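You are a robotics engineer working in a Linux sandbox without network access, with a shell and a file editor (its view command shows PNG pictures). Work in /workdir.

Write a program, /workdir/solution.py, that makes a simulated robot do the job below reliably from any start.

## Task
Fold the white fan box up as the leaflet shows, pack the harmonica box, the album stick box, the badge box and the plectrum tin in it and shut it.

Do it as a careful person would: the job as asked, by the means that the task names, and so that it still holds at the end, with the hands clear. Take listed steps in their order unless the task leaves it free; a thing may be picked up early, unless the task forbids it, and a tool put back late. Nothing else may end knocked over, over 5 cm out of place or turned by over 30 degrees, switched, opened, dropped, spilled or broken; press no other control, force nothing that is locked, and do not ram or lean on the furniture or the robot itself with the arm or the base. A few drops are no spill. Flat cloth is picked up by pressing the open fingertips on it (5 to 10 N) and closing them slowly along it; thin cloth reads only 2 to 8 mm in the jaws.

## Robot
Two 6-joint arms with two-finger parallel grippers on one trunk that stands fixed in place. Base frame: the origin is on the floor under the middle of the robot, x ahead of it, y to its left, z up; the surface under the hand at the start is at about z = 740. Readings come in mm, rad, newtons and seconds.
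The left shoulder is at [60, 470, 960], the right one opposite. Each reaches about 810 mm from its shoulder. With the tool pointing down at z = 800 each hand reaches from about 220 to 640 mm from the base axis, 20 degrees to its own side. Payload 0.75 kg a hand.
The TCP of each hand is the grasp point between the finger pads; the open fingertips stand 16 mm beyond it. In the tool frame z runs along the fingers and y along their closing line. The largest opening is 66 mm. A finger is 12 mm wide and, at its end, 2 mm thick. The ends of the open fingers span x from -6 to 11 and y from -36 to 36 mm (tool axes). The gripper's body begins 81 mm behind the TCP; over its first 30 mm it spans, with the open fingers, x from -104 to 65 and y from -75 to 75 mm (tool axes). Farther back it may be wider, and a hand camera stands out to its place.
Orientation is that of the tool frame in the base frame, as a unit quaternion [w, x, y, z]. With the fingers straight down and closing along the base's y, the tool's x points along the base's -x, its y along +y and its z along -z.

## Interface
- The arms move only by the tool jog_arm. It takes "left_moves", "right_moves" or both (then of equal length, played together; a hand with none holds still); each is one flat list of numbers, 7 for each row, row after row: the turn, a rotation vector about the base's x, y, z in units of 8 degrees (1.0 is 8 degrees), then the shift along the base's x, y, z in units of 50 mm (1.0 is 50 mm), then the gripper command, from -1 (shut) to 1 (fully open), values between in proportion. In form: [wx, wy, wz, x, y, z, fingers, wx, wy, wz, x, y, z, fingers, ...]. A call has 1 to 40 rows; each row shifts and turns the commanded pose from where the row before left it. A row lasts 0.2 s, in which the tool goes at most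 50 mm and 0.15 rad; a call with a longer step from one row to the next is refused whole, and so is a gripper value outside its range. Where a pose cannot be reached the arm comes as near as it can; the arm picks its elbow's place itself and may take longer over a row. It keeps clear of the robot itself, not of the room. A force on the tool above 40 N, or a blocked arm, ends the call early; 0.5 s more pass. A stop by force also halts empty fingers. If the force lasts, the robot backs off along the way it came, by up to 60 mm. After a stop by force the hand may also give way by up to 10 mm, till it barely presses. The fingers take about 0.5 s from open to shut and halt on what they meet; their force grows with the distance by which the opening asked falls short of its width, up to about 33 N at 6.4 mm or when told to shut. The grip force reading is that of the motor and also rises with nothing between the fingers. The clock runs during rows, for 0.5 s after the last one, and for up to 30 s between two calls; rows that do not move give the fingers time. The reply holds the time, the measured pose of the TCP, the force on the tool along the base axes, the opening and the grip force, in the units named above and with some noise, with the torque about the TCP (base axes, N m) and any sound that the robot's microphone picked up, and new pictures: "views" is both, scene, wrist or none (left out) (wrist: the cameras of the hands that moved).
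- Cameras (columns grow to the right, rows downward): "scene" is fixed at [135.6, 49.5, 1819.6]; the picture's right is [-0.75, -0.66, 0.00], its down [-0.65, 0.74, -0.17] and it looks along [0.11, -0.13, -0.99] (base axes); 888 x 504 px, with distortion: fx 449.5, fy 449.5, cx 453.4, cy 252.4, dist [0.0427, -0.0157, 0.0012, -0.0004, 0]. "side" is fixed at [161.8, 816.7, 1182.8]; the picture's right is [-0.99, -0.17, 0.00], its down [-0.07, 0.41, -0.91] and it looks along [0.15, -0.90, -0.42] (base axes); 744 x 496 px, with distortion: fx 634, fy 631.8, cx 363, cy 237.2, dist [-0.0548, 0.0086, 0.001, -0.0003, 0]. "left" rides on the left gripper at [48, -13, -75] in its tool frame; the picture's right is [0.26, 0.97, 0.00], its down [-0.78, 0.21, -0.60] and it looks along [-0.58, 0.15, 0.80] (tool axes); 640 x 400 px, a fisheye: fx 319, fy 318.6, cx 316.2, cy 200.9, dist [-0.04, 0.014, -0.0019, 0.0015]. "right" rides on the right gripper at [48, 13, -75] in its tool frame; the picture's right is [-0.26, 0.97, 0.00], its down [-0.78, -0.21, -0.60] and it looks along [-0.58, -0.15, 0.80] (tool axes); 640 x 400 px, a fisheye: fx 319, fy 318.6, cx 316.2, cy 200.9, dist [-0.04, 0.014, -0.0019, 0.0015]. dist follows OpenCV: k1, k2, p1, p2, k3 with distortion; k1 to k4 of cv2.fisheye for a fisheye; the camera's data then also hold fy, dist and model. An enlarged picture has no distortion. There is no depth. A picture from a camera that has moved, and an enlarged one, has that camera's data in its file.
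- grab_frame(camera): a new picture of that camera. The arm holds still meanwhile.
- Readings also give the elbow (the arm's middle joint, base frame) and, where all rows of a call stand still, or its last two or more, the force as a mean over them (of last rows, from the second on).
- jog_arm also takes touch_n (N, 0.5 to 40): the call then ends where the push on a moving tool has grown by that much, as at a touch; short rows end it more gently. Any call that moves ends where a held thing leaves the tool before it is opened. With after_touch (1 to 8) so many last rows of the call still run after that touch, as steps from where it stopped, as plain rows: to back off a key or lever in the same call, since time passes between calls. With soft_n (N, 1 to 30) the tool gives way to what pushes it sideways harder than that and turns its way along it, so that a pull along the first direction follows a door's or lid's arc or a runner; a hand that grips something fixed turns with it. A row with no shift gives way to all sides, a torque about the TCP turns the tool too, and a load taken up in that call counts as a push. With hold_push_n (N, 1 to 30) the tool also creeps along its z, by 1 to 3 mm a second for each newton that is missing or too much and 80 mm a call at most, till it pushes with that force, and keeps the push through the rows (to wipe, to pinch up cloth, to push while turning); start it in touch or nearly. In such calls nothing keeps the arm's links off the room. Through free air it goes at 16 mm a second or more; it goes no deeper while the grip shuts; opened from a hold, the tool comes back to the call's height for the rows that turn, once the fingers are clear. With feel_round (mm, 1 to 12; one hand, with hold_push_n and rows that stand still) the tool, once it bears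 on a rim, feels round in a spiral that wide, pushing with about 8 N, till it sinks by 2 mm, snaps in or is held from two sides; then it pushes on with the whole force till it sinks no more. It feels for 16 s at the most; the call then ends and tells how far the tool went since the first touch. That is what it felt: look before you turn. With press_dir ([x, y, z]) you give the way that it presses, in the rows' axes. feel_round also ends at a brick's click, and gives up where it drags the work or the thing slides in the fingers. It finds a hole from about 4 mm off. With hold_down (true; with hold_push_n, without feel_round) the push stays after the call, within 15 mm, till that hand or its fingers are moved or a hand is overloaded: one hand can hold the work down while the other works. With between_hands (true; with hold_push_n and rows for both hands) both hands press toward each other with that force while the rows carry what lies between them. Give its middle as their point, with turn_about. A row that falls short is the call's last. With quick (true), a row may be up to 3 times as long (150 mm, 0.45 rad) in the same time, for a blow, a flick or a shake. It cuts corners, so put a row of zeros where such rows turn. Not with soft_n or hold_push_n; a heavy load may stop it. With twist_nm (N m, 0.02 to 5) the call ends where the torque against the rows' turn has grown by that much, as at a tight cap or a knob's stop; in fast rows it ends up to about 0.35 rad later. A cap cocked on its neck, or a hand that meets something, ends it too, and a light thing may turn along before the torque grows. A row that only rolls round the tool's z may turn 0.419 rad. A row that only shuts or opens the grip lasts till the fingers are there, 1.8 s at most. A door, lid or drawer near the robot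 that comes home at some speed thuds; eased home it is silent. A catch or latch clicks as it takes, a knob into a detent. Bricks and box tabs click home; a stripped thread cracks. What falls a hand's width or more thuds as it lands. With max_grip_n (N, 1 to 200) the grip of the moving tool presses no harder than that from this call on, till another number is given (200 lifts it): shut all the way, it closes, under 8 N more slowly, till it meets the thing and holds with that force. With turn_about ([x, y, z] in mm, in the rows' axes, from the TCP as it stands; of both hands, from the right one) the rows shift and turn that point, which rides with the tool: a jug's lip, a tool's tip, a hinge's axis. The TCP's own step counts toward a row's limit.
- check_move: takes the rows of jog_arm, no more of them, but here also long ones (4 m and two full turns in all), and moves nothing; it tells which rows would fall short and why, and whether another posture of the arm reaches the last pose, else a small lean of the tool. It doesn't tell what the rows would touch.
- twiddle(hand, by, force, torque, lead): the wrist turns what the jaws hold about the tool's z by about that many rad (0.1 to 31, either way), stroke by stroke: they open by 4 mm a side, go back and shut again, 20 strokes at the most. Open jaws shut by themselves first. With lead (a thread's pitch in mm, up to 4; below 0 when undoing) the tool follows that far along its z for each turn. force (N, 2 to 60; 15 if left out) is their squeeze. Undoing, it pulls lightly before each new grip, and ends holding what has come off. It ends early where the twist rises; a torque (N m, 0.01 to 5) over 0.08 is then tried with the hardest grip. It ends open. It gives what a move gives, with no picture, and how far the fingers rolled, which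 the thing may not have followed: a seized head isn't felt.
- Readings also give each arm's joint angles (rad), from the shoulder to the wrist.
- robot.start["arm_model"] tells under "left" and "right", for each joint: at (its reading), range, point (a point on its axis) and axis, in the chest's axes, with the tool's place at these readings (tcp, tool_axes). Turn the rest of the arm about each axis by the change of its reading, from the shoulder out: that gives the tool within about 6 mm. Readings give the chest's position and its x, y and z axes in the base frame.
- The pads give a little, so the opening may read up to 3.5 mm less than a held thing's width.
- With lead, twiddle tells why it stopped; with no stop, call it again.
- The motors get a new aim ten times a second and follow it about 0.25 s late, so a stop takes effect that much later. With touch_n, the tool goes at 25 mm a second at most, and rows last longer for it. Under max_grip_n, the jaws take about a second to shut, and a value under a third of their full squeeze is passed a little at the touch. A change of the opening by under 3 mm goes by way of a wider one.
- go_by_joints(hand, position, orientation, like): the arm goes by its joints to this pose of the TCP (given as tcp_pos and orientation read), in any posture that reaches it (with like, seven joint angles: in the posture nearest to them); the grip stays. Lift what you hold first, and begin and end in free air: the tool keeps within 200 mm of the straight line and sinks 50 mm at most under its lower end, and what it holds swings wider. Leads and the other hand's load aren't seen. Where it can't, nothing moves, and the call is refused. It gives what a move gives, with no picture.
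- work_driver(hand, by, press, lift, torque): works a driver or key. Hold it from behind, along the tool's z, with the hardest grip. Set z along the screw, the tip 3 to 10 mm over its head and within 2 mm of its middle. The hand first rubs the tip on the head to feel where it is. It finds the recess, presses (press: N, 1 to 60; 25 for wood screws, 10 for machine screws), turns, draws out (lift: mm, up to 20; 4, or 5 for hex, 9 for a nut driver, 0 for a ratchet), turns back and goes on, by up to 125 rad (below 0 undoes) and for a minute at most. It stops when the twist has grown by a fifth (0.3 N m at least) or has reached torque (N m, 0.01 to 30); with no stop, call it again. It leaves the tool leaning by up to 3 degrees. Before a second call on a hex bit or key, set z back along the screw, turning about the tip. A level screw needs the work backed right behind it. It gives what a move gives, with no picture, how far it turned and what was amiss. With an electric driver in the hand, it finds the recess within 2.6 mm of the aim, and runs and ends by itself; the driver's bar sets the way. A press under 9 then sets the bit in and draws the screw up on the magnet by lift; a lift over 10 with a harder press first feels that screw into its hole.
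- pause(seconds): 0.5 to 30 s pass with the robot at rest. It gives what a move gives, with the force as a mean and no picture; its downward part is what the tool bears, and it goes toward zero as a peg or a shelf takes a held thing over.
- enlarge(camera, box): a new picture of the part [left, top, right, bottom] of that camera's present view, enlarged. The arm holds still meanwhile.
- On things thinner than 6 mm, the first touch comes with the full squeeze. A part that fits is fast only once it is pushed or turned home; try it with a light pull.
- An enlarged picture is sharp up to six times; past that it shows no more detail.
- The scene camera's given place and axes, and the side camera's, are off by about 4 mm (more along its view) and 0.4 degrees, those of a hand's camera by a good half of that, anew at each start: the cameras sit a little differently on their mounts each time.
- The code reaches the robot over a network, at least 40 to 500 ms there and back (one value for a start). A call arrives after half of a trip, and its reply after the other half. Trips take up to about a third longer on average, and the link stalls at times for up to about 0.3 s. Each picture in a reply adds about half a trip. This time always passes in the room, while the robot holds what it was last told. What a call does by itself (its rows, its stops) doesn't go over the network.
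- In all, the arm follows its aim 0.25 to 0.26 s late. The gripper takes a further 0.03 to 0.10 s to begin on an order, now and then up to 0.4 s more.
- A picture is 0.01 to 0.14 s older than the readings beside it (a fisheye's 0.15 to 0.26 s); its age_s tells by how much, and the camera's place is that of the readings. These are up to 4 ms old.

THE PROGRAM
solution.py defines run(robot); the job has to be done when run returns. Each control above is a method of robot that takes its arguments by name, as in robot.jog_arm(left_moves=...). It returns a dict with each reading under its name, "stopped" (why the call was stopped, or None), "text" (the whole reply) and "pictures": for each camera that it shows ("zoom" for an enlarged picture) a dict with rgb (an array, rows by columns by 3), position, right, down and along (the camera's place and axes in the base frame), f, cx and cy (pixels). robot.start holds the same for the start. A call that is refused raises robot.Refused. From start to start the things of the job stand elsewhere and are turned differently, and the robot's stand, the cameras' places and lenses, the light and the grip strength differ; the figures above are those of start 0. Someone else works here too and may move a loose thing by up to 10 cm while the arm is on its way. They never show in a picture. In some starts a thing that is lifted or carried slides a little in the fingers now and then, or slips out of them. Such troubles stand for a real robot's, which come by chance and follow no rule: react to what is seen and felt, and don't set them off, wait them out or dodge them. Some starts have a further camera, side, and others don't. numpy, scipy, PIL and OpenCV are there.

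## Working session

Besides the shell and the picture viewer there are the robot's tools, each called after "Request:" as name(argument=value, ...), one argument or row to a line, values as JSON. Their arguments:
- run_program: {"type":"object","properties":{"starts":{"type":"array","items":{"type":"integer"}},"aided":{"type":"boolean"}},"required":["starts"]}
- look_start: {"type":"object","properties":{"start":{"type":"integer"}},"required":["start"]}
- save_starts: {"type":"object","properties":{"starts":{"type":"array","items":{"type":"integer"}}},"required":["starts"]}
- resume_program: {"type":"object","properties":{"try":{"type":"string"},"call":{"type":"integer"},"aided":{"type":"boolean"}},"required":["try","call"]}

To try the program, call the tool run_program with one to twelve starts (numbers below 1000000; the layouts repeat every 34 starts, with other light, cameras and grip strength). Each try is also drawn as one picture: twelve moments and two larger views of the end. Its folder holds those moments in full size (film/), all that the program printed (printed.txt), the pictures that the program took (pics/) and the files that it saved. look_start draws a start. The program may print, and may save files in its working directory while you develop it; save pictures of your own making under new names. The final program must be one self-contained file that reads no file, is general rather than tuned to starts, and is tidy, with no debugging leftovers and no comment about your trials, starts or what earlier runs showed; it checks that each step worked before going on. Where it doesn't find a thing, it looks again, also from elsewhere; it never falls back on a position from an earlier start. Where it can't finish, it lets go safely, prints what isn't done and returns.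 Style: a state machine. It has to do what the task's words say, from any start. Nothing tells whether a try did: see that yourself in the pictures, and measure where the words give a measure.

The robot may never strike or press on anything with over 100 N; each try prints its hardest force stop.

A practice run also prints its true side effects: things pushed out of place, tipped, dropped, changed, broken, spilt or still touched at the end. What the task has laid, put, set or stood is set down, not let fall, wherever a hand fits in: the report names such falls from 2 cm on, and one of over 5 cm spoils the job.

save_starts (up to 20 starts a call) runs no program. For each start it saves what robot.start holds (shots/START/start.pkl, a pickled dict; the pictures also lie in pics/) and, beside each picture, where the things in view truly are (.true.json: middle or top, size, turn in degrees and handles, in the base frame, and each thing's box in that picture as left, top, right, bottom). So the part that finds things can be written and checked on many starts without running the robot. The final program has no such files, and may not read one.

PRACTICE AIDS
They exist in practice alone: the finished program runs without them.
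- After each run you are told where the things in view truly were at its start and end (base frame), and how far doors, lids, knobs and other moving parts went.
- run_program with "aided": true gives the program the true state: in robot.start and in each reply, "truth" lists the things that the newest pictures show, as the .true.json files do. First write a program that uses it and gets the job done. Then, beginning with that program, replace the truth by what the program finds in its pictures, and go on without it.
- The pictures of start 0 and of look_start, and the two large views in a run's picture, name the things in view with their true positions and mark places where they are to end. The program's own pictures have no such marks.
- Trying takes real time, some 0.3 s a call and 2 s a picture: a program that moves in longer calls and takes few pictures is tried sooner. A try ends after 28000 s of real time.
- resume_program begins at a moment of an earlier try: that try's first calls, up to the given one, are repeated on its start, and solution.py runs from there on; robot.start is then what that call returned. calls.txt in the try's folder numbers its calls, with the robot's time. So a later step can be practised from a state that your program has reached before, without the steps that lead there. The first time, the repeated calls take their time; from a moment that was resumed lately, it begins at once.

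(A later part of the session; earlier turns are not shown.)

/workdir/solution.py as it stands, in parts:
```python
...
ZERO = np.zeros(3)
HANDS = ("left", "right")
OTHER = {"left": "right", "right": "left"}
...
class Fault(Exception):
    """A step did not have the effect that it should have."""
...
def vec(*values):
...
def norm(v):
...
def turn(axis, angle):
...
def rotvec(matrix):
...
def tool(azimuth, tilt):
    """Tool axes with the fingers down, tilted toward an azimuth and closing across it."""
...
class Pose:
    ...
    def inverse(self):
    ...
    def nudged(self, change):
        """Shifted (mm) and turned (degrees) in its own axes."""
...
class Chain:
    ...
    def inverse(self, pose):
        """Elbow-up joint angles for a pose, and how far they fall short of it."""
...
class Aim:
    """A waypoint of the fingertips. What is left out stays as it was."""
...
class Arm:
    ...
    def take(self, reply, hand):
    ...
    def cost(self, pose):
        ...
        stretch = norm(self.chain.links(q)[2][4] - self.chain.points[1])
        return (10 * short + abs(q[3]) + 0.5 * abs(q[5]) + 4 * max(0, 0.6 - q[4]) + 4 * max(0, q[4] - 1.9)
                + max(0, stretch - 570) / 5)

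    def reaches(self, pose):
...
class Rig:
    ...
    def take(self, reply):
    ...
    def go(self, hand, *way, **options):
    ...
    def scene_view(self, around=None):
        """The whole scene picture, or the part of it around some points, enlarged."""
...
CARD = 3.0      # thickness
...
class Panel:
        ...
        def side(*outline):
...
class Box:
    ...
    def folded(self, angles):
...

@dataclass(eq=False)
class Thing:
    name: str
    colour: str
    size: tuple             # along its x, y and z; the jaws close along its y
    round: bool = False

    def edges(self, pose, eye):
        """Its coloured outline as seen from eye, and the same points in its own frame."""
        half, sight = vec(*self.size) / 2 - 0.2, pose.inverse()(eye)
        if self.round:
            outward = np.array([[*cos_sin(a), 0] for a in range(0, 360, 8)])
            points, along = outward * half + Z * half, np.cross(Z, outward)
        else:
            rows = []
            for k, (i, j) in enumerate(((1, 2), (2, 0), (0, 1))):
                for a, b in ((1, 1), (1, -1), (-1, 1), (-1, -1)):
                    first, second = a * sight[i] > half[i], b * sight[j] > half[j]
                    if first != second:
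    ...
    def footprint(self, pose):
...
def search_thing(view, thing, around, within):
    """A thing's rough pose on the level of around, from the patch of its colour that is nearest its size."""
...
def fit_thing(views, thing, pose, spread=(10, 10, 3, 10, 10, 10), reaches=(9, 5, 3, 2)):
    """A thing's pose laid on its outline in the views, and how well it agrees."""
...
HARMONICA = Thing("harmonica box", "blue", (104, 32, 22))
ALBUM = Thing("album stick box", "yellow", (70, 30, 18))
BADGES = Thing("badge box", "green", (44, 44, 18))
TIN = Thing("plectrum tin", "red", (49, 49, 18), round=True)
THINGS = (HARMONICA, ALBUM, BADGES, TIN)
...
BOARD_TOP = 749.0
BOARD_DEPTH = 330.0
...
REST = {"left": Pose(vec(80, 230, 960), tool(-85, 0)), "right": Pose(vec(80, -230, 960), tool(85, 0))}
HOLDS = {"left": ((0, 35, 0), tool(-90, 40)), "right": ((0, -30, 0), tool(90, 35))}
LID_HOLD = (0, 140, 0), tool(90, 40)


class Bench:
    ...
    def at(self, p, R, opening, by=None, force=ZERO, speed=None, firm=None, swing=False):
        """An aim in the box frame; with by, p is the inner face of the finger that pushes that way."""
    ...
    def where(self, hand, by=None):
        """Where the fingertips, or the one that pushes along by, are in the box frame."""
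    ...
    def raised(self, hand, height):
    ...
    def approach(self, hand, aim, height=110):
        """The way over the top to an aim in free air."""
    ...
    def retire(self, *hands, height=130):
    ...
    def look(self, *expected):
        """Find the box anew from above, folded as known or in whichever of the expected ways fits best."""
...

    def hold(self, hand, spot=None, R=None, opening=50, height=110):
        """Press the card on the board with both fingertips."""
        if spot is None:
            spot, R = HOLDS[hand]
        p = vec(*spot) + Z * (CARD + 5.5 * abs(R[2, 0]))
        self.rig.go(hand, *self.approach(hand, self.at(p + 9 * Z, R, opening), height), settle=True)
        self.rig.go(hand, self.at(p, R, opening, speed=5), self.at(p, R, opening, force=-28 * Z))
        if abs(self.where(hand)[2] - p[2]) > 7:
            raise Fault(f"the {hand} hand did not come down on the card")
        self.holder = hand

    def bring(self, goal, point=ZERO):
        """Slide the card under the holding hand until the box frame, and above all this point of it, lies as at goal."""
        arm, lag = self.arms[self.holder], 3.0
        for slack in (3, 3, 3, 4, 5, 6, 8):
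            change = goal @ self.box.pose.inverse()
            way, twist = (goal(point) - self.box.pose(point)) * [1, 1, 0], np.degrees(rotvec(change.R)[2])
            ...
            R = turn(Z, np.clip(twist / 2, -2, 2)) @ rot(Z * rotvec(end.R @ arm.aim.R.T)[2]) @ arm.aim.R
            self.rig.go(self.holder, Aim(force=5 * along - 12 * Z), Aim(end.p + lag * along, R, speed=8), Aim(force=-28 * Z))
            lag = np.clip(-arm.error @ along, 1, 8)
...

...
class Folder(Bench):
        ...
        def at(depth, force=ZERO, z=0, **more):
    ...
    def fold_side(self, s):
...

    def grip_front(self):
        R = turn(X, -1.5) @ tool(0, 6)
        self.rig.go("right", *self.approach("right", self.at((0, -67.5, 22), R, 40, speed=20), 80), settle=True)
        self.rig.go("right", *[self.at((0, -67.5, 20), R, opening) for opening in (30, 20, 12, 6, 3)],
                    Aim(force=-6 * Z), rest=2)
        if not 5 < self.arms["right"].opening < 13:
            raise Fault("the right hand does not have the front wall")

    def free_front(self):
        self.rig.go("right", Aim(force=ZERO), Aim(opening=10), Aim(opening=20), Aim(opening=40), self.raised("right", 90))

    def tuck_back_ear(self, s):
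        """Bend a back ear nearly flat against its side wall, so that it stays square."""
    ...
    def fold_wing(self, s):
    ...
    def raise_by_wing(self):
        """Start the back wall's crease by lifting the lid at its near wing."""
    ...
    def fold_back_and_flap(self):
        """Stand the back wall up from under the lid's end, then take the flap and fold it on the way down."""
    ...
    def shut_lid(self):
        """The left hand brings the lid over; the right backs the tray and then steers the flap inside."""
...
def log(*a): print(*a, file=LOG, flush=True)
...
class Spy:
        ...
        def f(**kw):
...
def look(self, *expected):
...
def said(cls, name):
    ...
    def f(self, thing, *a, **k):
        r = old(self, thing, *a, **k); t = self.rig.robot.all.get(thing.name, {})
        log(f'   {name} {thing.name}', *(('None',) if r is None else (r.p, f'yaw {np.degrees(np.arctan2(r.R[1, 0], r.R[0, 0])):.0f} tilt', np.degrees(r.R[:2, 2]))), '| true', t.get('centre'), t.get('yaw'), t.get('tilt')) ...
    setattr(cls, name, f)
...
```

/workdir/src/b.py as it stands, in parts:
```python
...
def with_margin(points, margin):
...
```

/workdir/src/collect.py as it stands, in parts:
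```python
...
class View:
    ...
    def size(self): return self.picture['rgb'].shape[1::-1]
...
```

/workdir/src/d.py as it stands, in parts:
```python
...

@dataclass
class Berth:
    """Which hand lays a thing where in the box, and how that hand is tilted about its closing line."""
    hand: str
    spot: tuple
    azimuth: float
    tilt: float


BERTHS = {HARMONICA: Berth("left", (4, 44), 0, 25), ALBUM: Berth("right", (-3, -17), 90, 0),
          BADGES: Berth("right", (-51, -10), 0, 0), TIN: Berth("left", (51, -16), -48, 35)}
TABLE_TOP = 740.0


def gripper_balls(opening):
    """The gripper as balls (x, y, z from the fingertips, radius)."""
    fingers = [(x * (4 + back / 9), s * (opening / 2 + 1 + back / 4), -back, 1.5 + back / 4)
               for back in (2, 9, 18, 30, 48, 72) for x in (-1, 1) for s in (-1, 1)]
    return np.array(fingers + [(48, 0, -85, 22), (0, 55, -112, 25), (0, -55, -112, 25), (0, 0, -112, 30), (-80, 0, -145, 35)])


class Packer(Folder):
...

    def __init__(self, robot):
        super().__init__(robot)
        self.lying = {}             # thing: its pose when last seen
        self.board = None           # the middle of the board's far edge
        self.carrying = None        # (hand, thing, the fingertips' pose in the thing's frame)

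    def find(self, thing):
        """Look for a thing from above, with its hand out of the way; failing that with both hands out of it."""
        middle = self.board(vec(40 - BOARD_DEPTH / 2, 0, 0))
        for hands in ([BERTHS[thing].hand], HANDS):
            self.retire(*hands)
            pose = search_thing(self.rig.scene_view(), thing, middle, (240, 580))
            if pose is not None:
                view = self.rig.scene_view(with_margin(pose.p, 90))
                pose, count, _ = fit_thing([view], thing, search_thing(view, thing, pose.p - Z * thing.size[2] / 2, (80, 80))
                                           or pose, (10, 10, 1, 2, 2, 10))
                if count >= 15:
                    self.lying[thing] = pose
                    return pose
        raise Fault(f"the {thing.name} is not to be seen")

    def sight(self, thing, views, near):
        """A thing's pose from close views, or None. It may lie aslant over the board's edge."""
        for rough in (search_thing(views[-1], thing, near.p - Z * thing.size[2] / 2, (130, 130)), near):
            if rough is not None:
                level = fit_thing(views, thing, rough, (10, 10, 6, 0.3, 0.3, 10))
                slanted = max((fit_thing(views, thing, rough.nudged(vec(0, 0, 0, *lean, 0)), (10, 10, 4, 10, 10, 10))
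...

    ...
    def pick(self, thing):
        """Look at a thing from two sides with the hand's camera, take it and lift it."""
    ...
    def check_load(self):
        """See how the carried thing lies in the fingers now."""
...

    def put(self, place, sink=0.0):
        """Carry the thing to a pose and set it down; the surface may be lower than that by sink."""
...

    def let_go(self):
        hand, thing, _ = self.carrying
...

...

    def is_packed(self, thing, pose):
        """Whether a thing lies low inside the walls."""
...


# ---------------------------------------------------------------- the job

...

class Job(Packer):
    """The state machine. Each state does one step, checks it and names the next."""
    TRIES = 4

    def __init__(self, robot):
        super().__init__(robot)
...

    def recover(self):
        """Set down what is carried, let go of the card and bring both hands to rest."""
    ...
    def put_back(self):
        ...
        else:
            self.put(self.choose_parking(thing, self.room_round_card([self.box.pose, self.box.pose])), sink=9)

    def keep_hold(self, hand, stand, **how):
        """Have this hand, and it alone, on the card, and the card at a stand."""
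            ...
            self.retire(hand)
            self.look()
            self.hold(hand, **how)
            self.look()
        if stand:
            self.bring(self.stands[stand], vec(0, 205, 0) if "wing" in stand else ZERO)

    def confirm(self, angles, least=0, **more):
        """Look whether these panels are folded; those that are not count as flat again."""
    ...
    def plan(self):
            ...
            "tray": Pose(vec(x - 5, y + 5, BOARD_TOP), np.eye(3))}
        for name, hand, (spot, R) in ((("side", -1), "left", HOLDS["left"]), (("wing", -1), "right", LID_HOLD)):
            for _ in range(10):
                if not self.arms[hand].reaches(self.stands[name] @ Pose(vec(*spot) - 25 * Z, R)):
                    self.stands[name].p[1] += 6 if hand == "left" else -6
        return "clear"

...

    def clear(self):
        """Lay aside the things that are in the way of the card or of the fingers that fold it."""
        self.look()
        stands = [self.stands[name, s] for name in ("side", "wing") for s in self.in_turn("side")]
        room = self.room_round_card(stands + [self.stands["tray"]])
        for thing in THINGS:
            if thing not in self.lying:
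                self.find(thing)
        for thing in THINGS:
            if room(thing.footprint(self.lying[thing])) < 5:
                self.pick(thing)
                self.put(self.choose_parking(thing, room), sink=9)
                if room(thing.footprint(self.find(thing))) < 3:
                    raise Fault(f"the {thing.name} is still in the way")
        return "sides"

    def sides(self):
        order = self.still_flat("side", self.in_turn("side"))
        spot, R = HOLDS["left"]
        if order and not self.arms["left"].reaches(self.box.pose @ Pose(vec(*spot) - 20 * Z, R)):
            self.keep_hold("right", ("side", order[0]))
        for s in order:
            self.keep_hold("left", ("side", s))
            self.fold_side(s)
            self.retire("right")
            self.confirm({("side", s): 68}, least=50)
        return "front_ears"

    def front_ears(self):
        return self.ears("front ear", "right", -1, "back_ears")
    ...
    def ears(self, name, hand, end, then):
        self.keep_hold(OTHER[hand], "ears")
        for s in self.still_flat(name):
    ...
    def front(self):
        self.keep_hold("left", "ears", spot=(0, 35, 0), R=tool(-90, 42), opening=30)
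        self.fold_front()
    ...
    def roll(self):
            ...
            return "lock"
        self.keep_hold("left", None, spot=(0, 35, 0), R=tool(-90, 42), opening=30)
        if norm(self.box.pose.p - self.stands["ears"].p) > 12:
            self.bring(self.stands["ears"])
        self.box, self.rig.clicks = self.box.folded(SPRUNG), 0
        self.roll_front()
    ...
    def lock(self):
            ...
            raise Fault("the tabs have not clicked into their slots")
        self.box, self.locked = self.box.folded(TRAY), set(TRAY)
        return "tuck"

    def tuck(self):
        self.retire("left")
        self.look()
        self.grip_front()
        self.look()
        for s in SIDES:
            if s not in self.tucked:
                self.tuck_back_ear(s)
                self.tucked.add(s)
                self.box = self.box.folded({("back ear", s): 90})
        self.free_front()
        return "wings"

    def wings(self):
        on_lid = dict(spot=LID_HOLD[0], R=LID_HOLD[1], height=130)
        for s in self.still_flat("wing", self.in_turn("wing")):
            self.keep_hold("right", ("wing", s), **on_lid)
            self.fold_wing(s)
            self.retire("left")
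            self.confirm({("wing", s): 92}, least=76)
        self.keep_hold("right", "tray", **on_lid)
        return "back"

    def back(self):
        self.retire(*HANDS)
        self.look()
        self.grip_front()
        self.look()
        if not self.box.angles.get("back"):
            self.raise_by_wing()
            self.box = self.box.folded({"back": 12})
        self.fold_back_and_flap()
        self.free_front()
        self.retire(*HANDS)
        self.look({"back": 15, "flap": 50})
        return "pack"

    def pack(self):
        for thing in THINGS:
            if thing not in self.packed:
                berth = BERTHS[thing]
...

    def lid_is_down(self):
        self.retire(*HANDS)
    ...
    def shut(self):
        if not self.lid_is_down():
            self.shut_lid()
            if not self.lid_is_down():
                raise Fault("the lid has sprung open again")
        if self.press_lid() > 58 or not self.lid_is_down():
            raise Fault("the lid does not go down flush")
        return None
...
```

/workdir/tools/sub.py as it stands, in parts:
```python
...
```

View /tmp/a.png

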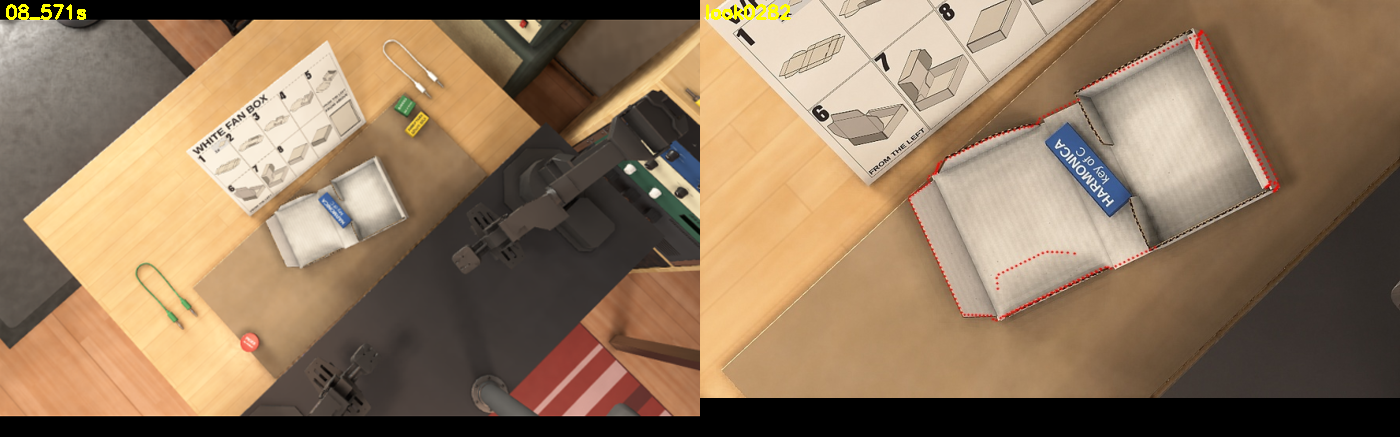

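```bash
cd /workdir
cat > /tmp/e.py <<'EOF'
exec(open('tools/sub.py').read())
sub('a','''+ 4 * max(0, q[4] - 1.9)
                + max(0, stretch - 570) / 5)''','''+ 4 * max(0, q[4] - 1.9)
                + 20 * max(0, abs(q[5]) - 2.6) + max(0, stretch - 570) / 5)''')
# --- bench
sub('c','''        arm, lag = self.arms[self.holder], 3.0
''','''        arm, lag = self.arms[self.holder], 3.0
        press = max(arm.aim.force[2], -28) * Z
''')
sub('c','Aim(force=5 * along - 12 * Z), Aim(end.p + lag * along, R, speed=8), Aim(force=-28 * Z))',
        'Aim(force=5 * along + 0.43 * press), Aim(end.p + lag * along, R, speed=8), Aim(force=press))')
sub('c','''        if abs(self.where(hand)[2] - p[2]) > 7:
            raise Fault(f"the {hand} hand did not come down on the card")
        self.holder = hand
''','''        self.look()
        if abs(self.where(hand)[2] - p[2]) > 7 or norm(self.where(hand) - p) > 20:
            raise Fault(f"the {hand} hand did not come down on the card")
        self.holder = hand
''')
sub('c','''    def hold(self, hand, spot=None, R=None, opening=50, height=110):
        """Press the card on the board with both fingertips."""
        if spot is None:
            spot, R = HOLDS[hand]
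        p = vec(*spot) + Z * (CARD + 5.5 * abs(R[2, 0]))
        self.rig.go(hand, *self.approach(hand, self.at(p + 9 * Z, R, opening), height), settle=True)
''','''    def can_hold(self, hold, pose):
        return self.arms[hold.hand].reaches(pose @ Pose(vec(0, hold.y, -20), hold.R))

    def hold(self, hold):
        """Press the card on the board with both fingertips."""
        hand, R, opening = hold.hand, hold.R, hold.opening
        p = vec(0, hold.y, CARD + 5.5 * abs(R[2, 0]))
        self.rig.go(hand, *self.approach(hand, self.at(p + 9 * Z, R, opening), 125), settle=True)
''')
sub('c','''HOLDS = {"left": ((0, 35, 0), tool(-90, 40)), "right": ((0, -30, 0), tool(90, 35))}
LID_HOLD = (0, 140, 0), tool(90, 40)

''','''

@dataclass(eq=False)
class Hold:
    """Where on its middle line a hand presses the card on the board."""
    hand: str
    y: float
    R: np.ndarray
    opening: float = 50


FLOOR_BY_LEFT = Hold("left", 35, tool(-90, 40))
FLOOR_BY_LEFT_NARROW = Hold("left", 35, tool(-90, 42), 30)
FLOOR_BY_RIGHT = Hold("right", -30, tool(90, 35))
LID_BY_RIGHT = Hold("right", 140, tool(90, 40))
LID_BY_LEFT = Hold("left", 170, tool(-90, 30))

''')
sub('c','''    def grip_front(self):
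        R = turn(X, -1.5) @ tool(0, 6)
        self.rig.go("right", *self.approach("right", self.at((0, -67.5, 22), R, 40, speed=20), 80), settle=True)
        self.rig.go("right", *[self.at((0, -67.5, 20), R, opening) for opening in (30, 20, 12, 6, 3)],
                    Aim(force=-6 * Z), rest=2)
        if not 5 < self.arms["right"].opening < 13:
            raise Fault("the right hand does not have the front wall")
''','''    def grip_front(self, z=20):
        R = turn(X, -1.5) @ tool(0, 6)
        self.rig.go("right", *self.approach("right", self.at((0, -67.5, z + 2), R, 40, speed=20), 80), settle=True)
        self.rig.go("right", *[self.at((0, -67.5, z), R, opening) for opening in (30, 20, 12, 6, 3)],
                    Aim(force=-6 * Z), rest=2)
        if not 5 < self.arms["right"].opening < 13:
            raise Fault("the right hand does not have the front wall")
        self.holder = "right"
''')
sub('c','''Aim(opening=40), self.raised("right", 90))
''','''Aim(opening=40), self.raised("right", 90))
        self.holder = None
''')
sub('c','''    def bring(self, goal''','''    def is_off(self, stand, mm, degrees):
        off = stand.inverse() @ self.box.pose
        return norm(off.p) > mm or norm(rotvec(off.R)) > np.radians(degrees)

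    def bring(self, goal''')
# --- things
sub('b','''    size: tuple             # along its x, y and z; the jaws close along its y
    round: bool = False
''','''    size: tuple             # along its x, y and z as it lies; the jaws close along its y
    round: bool = False

    def toppled(self):
        """The same thing rolled over onto its long side, or back."""
        return replace(self, size=(self.size[0], self.size[2], self.size[1]))
''')
s=open('src/d.py').read()
a=s.index('    def find(self'); b=s.index('    def sight(self')
s=s[:a]+'''    def spot(self, thing, around):
        """A thing's pose from an enlarged view from above, or None. One that has fallen may lie on its side."""
        view, fits = self.rig.scene_view(with_margin(around, 95)), []
        for lying in [thing] if thing.round else [thing, thing.toppled()]:
            rough = search_thing(view, lying, vec(*around[:2], BOARD_TOP), (90, 90))
            if rough is not None:
                pose, count, share = fit_thing([view], lying, rough, (10, 10, 1, 2, 2, 10))
                if count >= 15 and share > 0.4:
                    fits.append((share + 0.2 * (lying.size[2] < lying.size[1]), lying.size, pose))
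        if not fits:
            return None
        _, thing.size, self.lying[thing] = max(fits, key=lambda f: f[0])
        return self.lying[thing]

    def find(self, thing):
        """Look for a thing where it last was, then all over the table, then again with both hands out of the way."""
        middle = self.board(vec(40 - BOARD_DEPTH / 2, 0, 0))
        self.retire(BERTHS[thing].hand)
        pose = self.spot(thing, self.lying[thing].p) if thing in self.lying else None
        for hands in ([], HANDS):
            if pose is None:
                self.retire(*hands)
                view = self.rig.scene_view()
                rough = search_thing(view, thing, middle, (240, 580)) or search_thing(view, thing.toppled(), middle, (240, 580))
                pose = rough and self.spot(thing, rough.p)
        if pose is None:
            raise Fault(f"the {thing.name} is not to be seen")
        return pose

'''+s[b:]
a=s.index('@dataclass\nclass Berth'); b=s.index('def gripper_balls')
s=s[:a]+'''@dataclass
class Berth:
    """Which hand lays a thing where in the box, how that hand is tilted, and the room that the thing may take."""
    hand: str
    spot: tuple
    azimuth: float
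    tilt: float
    zone: tuple     # least X, least Y, most X, most Y


BERTHS = {HARMONICA: Berth("left", (4, 44), 0, 25, (-84, 19, 84, 70)),
          ALBUM: Berth("right", (-3, -17), 90, 0, (-26, -61, 21, 30)),
          BADGES: Berth("right", (-51, -10), 0, 0, (-84, -61, -17, 30)),
          TIN: Berth("left", (48, -16), -48, 35, (11, -61, 84, 30))}
INSIDE = (-90, -66, 90, 72)


'''+s[b:]
a=s.index('    def put(self'); b=s.index('    def let_go')
s=s[:a]+'''    def carry(self, place):
        """Bring the thing to hang over a pose."""
        hand, pose = self.carrying[0], self.hand_pose_for(place)
        self.rig.go(hand, *self.approach(hand, Aim(pose.p + 58 * Z, pose.R, speed=20), CARRY_HEIGHT[hand]),
                    rest=1, settle=True, loaded=True)

    def put(self, place, sink=0.0):
        """Set the thing down from there; the surface may be lower than the pose has it by sink."""
        hand, thing, _ = self.carrying
        self.check_load()
        pose = self.hand_pose_for(place)
        self.rig.go(hand, Aim(pose.p + 55 * Z, pose.R, speed=10), Aim(pose.p + 14 * Z, speed=14), settle=True, loaded=True)
        self.rig.go(hand, Aim(pose.p - (1.5 + sink) * Z, speed=5), rest=1)
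        if self.arms[hand].pose.p[2] - pose.p[2] > 8:
            raise Fault(f"the {thing.name} does not come down where it should")
        self.let_go()
        self.lying[thing] = place

'''+s[b:]
s=s.replace('INSIDE = (-90, -66, 90, 72)\n','INSIDE = (-90, -66, 90, 72)\nCARRY_HEIGHT = {"left": 125, "right": 80}\n')
a=s.index('    def is_packed(self'); b=s.index('# ---------------------------------------------------------------- the job')
s=s[:a]+'''    def park(self, room):
        place = self.choose_parking(self.carrying[1], room)
        self.carry(place)
        self.put(place, sink=2 if abs(self.board.inverse()(place.p)[1]) < 400 else 10)

    def share_within(self, thing, zone):
        """How much of a thing's rim lies in a zone of the box."""
        rim = self.box.pose.inverse()(thing.footprint(self.lying[thing]))[:, :2]
        return ((rim > zone[:2]) & (rim < zone[2:])).all(1).mean()

    def stow(self, thing):
        """Take a thing to its berth, following the box if that has been moved meanwhile."""
        berth = BERTHS[thing]
        self.pick(thing)
        for _ in range(3):
            before = self.box.pose
            place = before @ Pose(vec(*berth.spot, CARD + thing.size[2] / 2), turn(Z, berth.azimuth))
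            self.carry(place)
            self.look()
            if not self.is_off(before, 6, 3):
                return self.put(place)
        raise Fault("the box does not stay where it was seen")


'''+s[b:]
a=s.index('    def __init__(self, robot):\n        super().__init__(robot)\n        self.stands'); b=s.index('    def recover')
s=s[:a]+'''    def __init__(self, robot):
        super().__init__(robot)
        self.stands = {}            # where the box frame is to lie for each step
        self.next_fold = "sides"    # where to go on once the things are out of the way
        self.faults = Counter()

    def run(self, state="survey"):
        visits = Counter()
        while state:
            visits[state] += 1
            try:
                state = getattr(self, state)()
                go_on = visits[state] < 20
            except Fault as fault:
                print(f"{state}: {fault}")
                self.faults[state] += 1
                go_on = self.recover() and self.faults[state] < TRIES.get(state, 4)
                if go_on and state in FOLDS:
                    self.next_fold, state = state, "clear"
            if not go_on:
                self.recover()
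                print(f"Not done: {undone(state)}.")
                return
        print("The box is folded, packed and shut.")

'''+s[b:]
s=s.replace('''    TRIES = 4

''','\n')
s=s.replace('''

class Job(Packer):''','''FOLDS = ("sides", "front_ears", "back_ears", "front", "roll", "lock", "tuck", "wings", "back")
TRIES = {"roll": 7, "pack": 10, "clear": 8, "shut": 5}


def undone(state):
    return {"shut": "the box is packed but not shut", "pack": "the box is folded but not fully packed, and not shut"}.get(
        state, f"the box is not fully folded (stopped at '{state}'), not packed and not shut")


class Job(Packer):''')
s=s.replace('self.put(self.choose_parking(thing, self.room_round_card([self.box.pose, self.box.pose])), sink=9)','self.park(self.room_round_card([self.box.pose]))')
a=s.index('    def keep_hold'); b=s.index('    def confirm')
s=s[:a]+'''    def keep_hold(self, hold, stand, loosely=False):
        """Have this hand, and it alone, on the card, and the card at a stand."""
        goal = self.stands[stand]
        self.retire(OTHER[hold.hand])
        if self.holder != hold.hand:
            self.retire(hold.hand)
            self.look()
            if not self.can_hold(hold, self.box.pose):
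                self.hold(FLOOR_BY_RIGHT if hold.hand == "left" else LID_BY_LEFT)
                self.bring(goal)
                self.retire(*HANDS)
                self.look()
            self.hold(hold)
        if not loosely or self.is_off(goal, 12, 4):
            self.bring(goal, vec(0, 205, 0) if hold is LID_BY_RIGHT else ZERO)

    def take_tray(self, z=20):
        """Have the front wall in the right hand, and the tray at its stand."""
        self.grip_front(z)
        self.look()
        if self.is_off(self.stands["tray"], 25, 7):
            self.bring(self.stands["tray"])

    def place_tray(self):
        """Have the tray at its stand, and both hands away from it."""
        if self.is_off(self.stands["tray"], 28, 8):
            self.take_tray(z=32)
            self.free_front()
            self.retire("right")
            self.look()

    def fix(self, angles):
        """These creases are where they will stay."""
        self.box = self.box.folded(angles)
        self.locked |= set(angles)

'''+s[b:]
s=s.replace('''        for name, hand, (spot, R) in ((("side", -1), "left", HOLDS["left"]), (("wing", -1), "right", LID_HOLD)):
            for _ in range(10):
                if not self.arms[hand].reaches(self.stands[name] @ Pose(vec(*spot) - 25 * Z, R)):
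                    self.stands[name].p[1] += 6 if hand == "left" else -6
''','''        for name, hold in ((("side", -1), FLOOR_BY_LEFT), (("wing", -1), LID_BY_RIGHT)):
            for _ in range(10):
                if not self.can_hold(hold, self.stands[name].nudged(vec(0, 0, -5, 0, 0, 0))):
                    self.stands[name].p[1] += 6 if hold.hand == "left" else -6
''')
a=s.index('    def clear(self)'); b=s.index('    def front_ears')
s=s[:a]+'''    def clear(self):
        """Lay aside the things that are in the way of the card or of the fingers that fold it."""
        if self.next_fold in ("roll", "lock"):
            self.tray_stands()
        else:
            self.look()
        stands = [self.stands[name, s] for name in ("side", "wing") for s in self.in_turn("side")]
        room = self.room_round_card(stands + [self.stands["tray"]])
        for thing in THINGS:
            self.find(thing)
        for thing in THINGS:
            if room(thing.footprint(self.lying[thing])) < 5:
                self.pick(thing)
                self.park(room)
                if room(thing.footprint(self.find(thing))) < 3:
                    raise Fault(f"the {thing.name} is still in the way")
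        return self.next_fold

    def sides(self):
        for s in self.still_flat("side", self.in_turn("side")):
            self.keep_hold(FLOOR_BY_LEFT, ("side", s))
            self.fold_side(s)
            self.retire("right")
            self.confirm({("side", s): 68}, least=50)
        return "front_ears"

'''+s[b:]
s=s.replace('self.keep_hold(OTHER[hand], "ears")','self.keep_hold(FLOOR_BY_LEFT if hand == "right" else FLOOR_BY_RIGHT, "ears")')
s=s.replace('self.keep_hold("left", "ears", spot=(0, 35, 0), R=tool(-90, 42), opening=30)','self.keep_hold(FLOOR_BY_LEFT_NARROW, "ears")')
s=s.replace('''        self.keep_hold("left", None, spot=(0, 35, 0), R=tool(-90, 42), opening=30)
        if norm(self.box.pose.p - self.stands["ears"].p) > 12:
            self.bring(self.stands["ears"])
''','''        self.keep_hold(FLOOR_BY_LEFT_NARROW, "ears", loosely=True)
''')
s=s.replace('self.box, self.locked = self.box.folded(TRAY), set(TRAY)','self.fix(TRAY)')
a=s.index('    def tuck(self)'); b=s.index('    def lid_is_down')
s=s[:a]+'''    def tuck(self):
        self.retire("left")
        self.look()
        self.take_tray()
        for s in SIDES:
            if ("back ear", s) not in self.locked:
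                self.tuck_back_ear(s)
                self.fix({("back ear", s): 90})
        self.free_front()
        return "wings"

    def wings(self):
        for s in self.still_flat("wing", self.in_turn("wing")):
            self.keep_hold(LID_BY_RIGHT, ("wing", s))
            self.fold_wing(s)
            self.retire("left")
            self.confirm({("wing", s): 92}, least=76)
            self.fix({("wing", s): 88})
        self.keep_hold(LID_BY_RIGHT, "tray")
        return "back"

    def back(self):
        lying = {"back": 0, "flap": 0}, {"back": 6, "flap": 0}, {"back": 15, "flap": 0}, {"back": 15, "flap": 48}
        self.retire(*HANDS)
        self.look()
        self.take_tray()
        if not self.box.angles.get("back"):
            self.raise_by_wing()
            self.box = self.box.folded({"back": 12})
        self.fold_back_and_flap()
        self.free_front()
        self.retire(*HANDS)
        self.look({"back": 15, "flap": 48}, {"back": 15, "flap": 0})
        if self.box.angles["flap"] < 30:
            raise Fault("the flap is not folded")
        return "pack"

    def pack(self):
        """Stow one thing, first any that lies in the way of the others. When that keeps failing, inside is enough."""
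        self.retire(*HANDS)
        self.look()
        self.place_tray()
        for thing in THINGS:
            self.find(thing)
        astray = [thing for thing in THINGS
                  if self.share_within(thing, BERTHS[thing].zone if self.faults["pack"] < 6 else INSIDE) < 1]
        if not astray:
            return "shut"
        thing = min(astray, key=lambda thing: self.share_within(thing, (-110, -90, 110, 310)) == 0)
        self.stow(thing)
        self.find(thing)
        if self.share_within(thing, BERTHS[thing].zone) < 1:
            raise Fault(f"the {thing.name} does not lie where it should")
        return "pack"

'''.replace('''        lying = {"back": 0, "flap": 0}, {"back": 6, "flap": 0}, {"back": 15, "flap": 0}, {"back": 15, "flap": 48}
''','')+s[b:]
s=s.replace('''        if not self.lid_is_down():
            self.shut_lid()
            if not self.lid_is_down():
                raise Fault("the lid has sprung open again")
''','''        if not self.lid_is_down():
            self.place_tray()
            self.shut_lid()
            if not self.lid_is_down():
                raise Fault("the lid has sprung open again")
''')
open('src/d.py','w').write(s)
sub('dev',"log(f'   {name} {thing.name}',","log(f'   {name} {thing.name} {thing.size[2]}',")
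EOF
python3 /tmp/e.py; python3 tools/build.py dev MAXF=6; python3 -m pyflakes solution.py 2>/dev/null | head; sed -n '/def room_round_card/,/return lambda/p' src/d.py
```

```text
['back', 'back_ears', 'calibrate', 'clear', 'front', 'front_ears', 'lock', 'pack', 'plan', 'roll', 'shut', 'survey', 'tuck', 'wings']
    def room_round_card(self, stands):
        """A function that gives points' distance from all that the card and the fingers sweep at these stands."""
        step, corner = 3.0, self.board(vec(-BOARD_DEPTH / 2, 0, 0))[:2] - (400, 700)
        free = np.ones((270, 470), np.uint8)
        shapes = [panel.outline for panel in PANELS.values()] + [mirrored([(165, 180), (165, 235)])]
        tongues = [mirrored([(30, -215), (30, -170)]), mirrored([(35, 290), (35, 360)])]
        poses = [self.box.pose, *stands]
        sweeps = [(shape, a, b) for shape in shapes for a, b in zip(poses, poses[1:])]
        for shape, a, b in sweeps + [(shape, stands[-1], stands[-1]) for shape in tongues]:
            points = np.vstack([pose(np.insert(np.array(shape, float), 2, 0, 1))[:, :2] for pose in (a, b)])
            cv2.fillConvexPoly(free, cv2.convexHull(((points - corner)[:, ::-1] / step).round().astype(np.int32)), 0)
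        distance = cv2.distanceTransform(free, cv2.DIST_L2, 5) * step
        return lambda points: float(sample(distance, (points[:, :2] - corner)[:, ::-1] / step).min())
```

```bash
cd /workdir && cat tools/build.py && wc -l src/*.py
```

```text
"""build.py final | build.py dev [key=value ...] [resume=run_start/call]"""
import sys,glob,zlib,base64,re
src=''.join(open(f'/workdir/src/{f}.py').read() for f in 'abcd')
if sys.argv[1]=='dev':
    o=dict(SPLIT='{}',TRACE='()',SHOTS='{}',DRAW='True',UNTIL='None',MAXF='99',RESUME='None')
    for a in sys.argv[2:]:
        k,v=a.split('=',1)
        if k=='resume':
            run,n=v.split('/'); f=glob.glob(f'/workdir/runs/{run}/state_{int(n):04d}_*.pkl')[0]; o['RESUME']=repr(base64.b64encode(zlib.compress(open(f,'rb').read())))
        else: o[k]=repr(v) if k=='UNTIL' else v
    states=sorted(set(re.findall(r'(?:return|-?1,) "([a-z_]+)"\)?\n',src[src.index('class Job'):]))|{'survey'})
    src+='\n'+''.join(f'{k}={v}\n' for k,v in o.items())+f'STATES={states}\n'+open('/workdir/src/dev.py').read(); print(states)
open('/workdir/solution.py','w').write(src); compile(src,'s','exec')
  375 src/a.py
  427 src/b.py
  424 src/c.py
   35 src/collect.py
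  599 src/d.py
  118 src/dev.py
 1978 total
```

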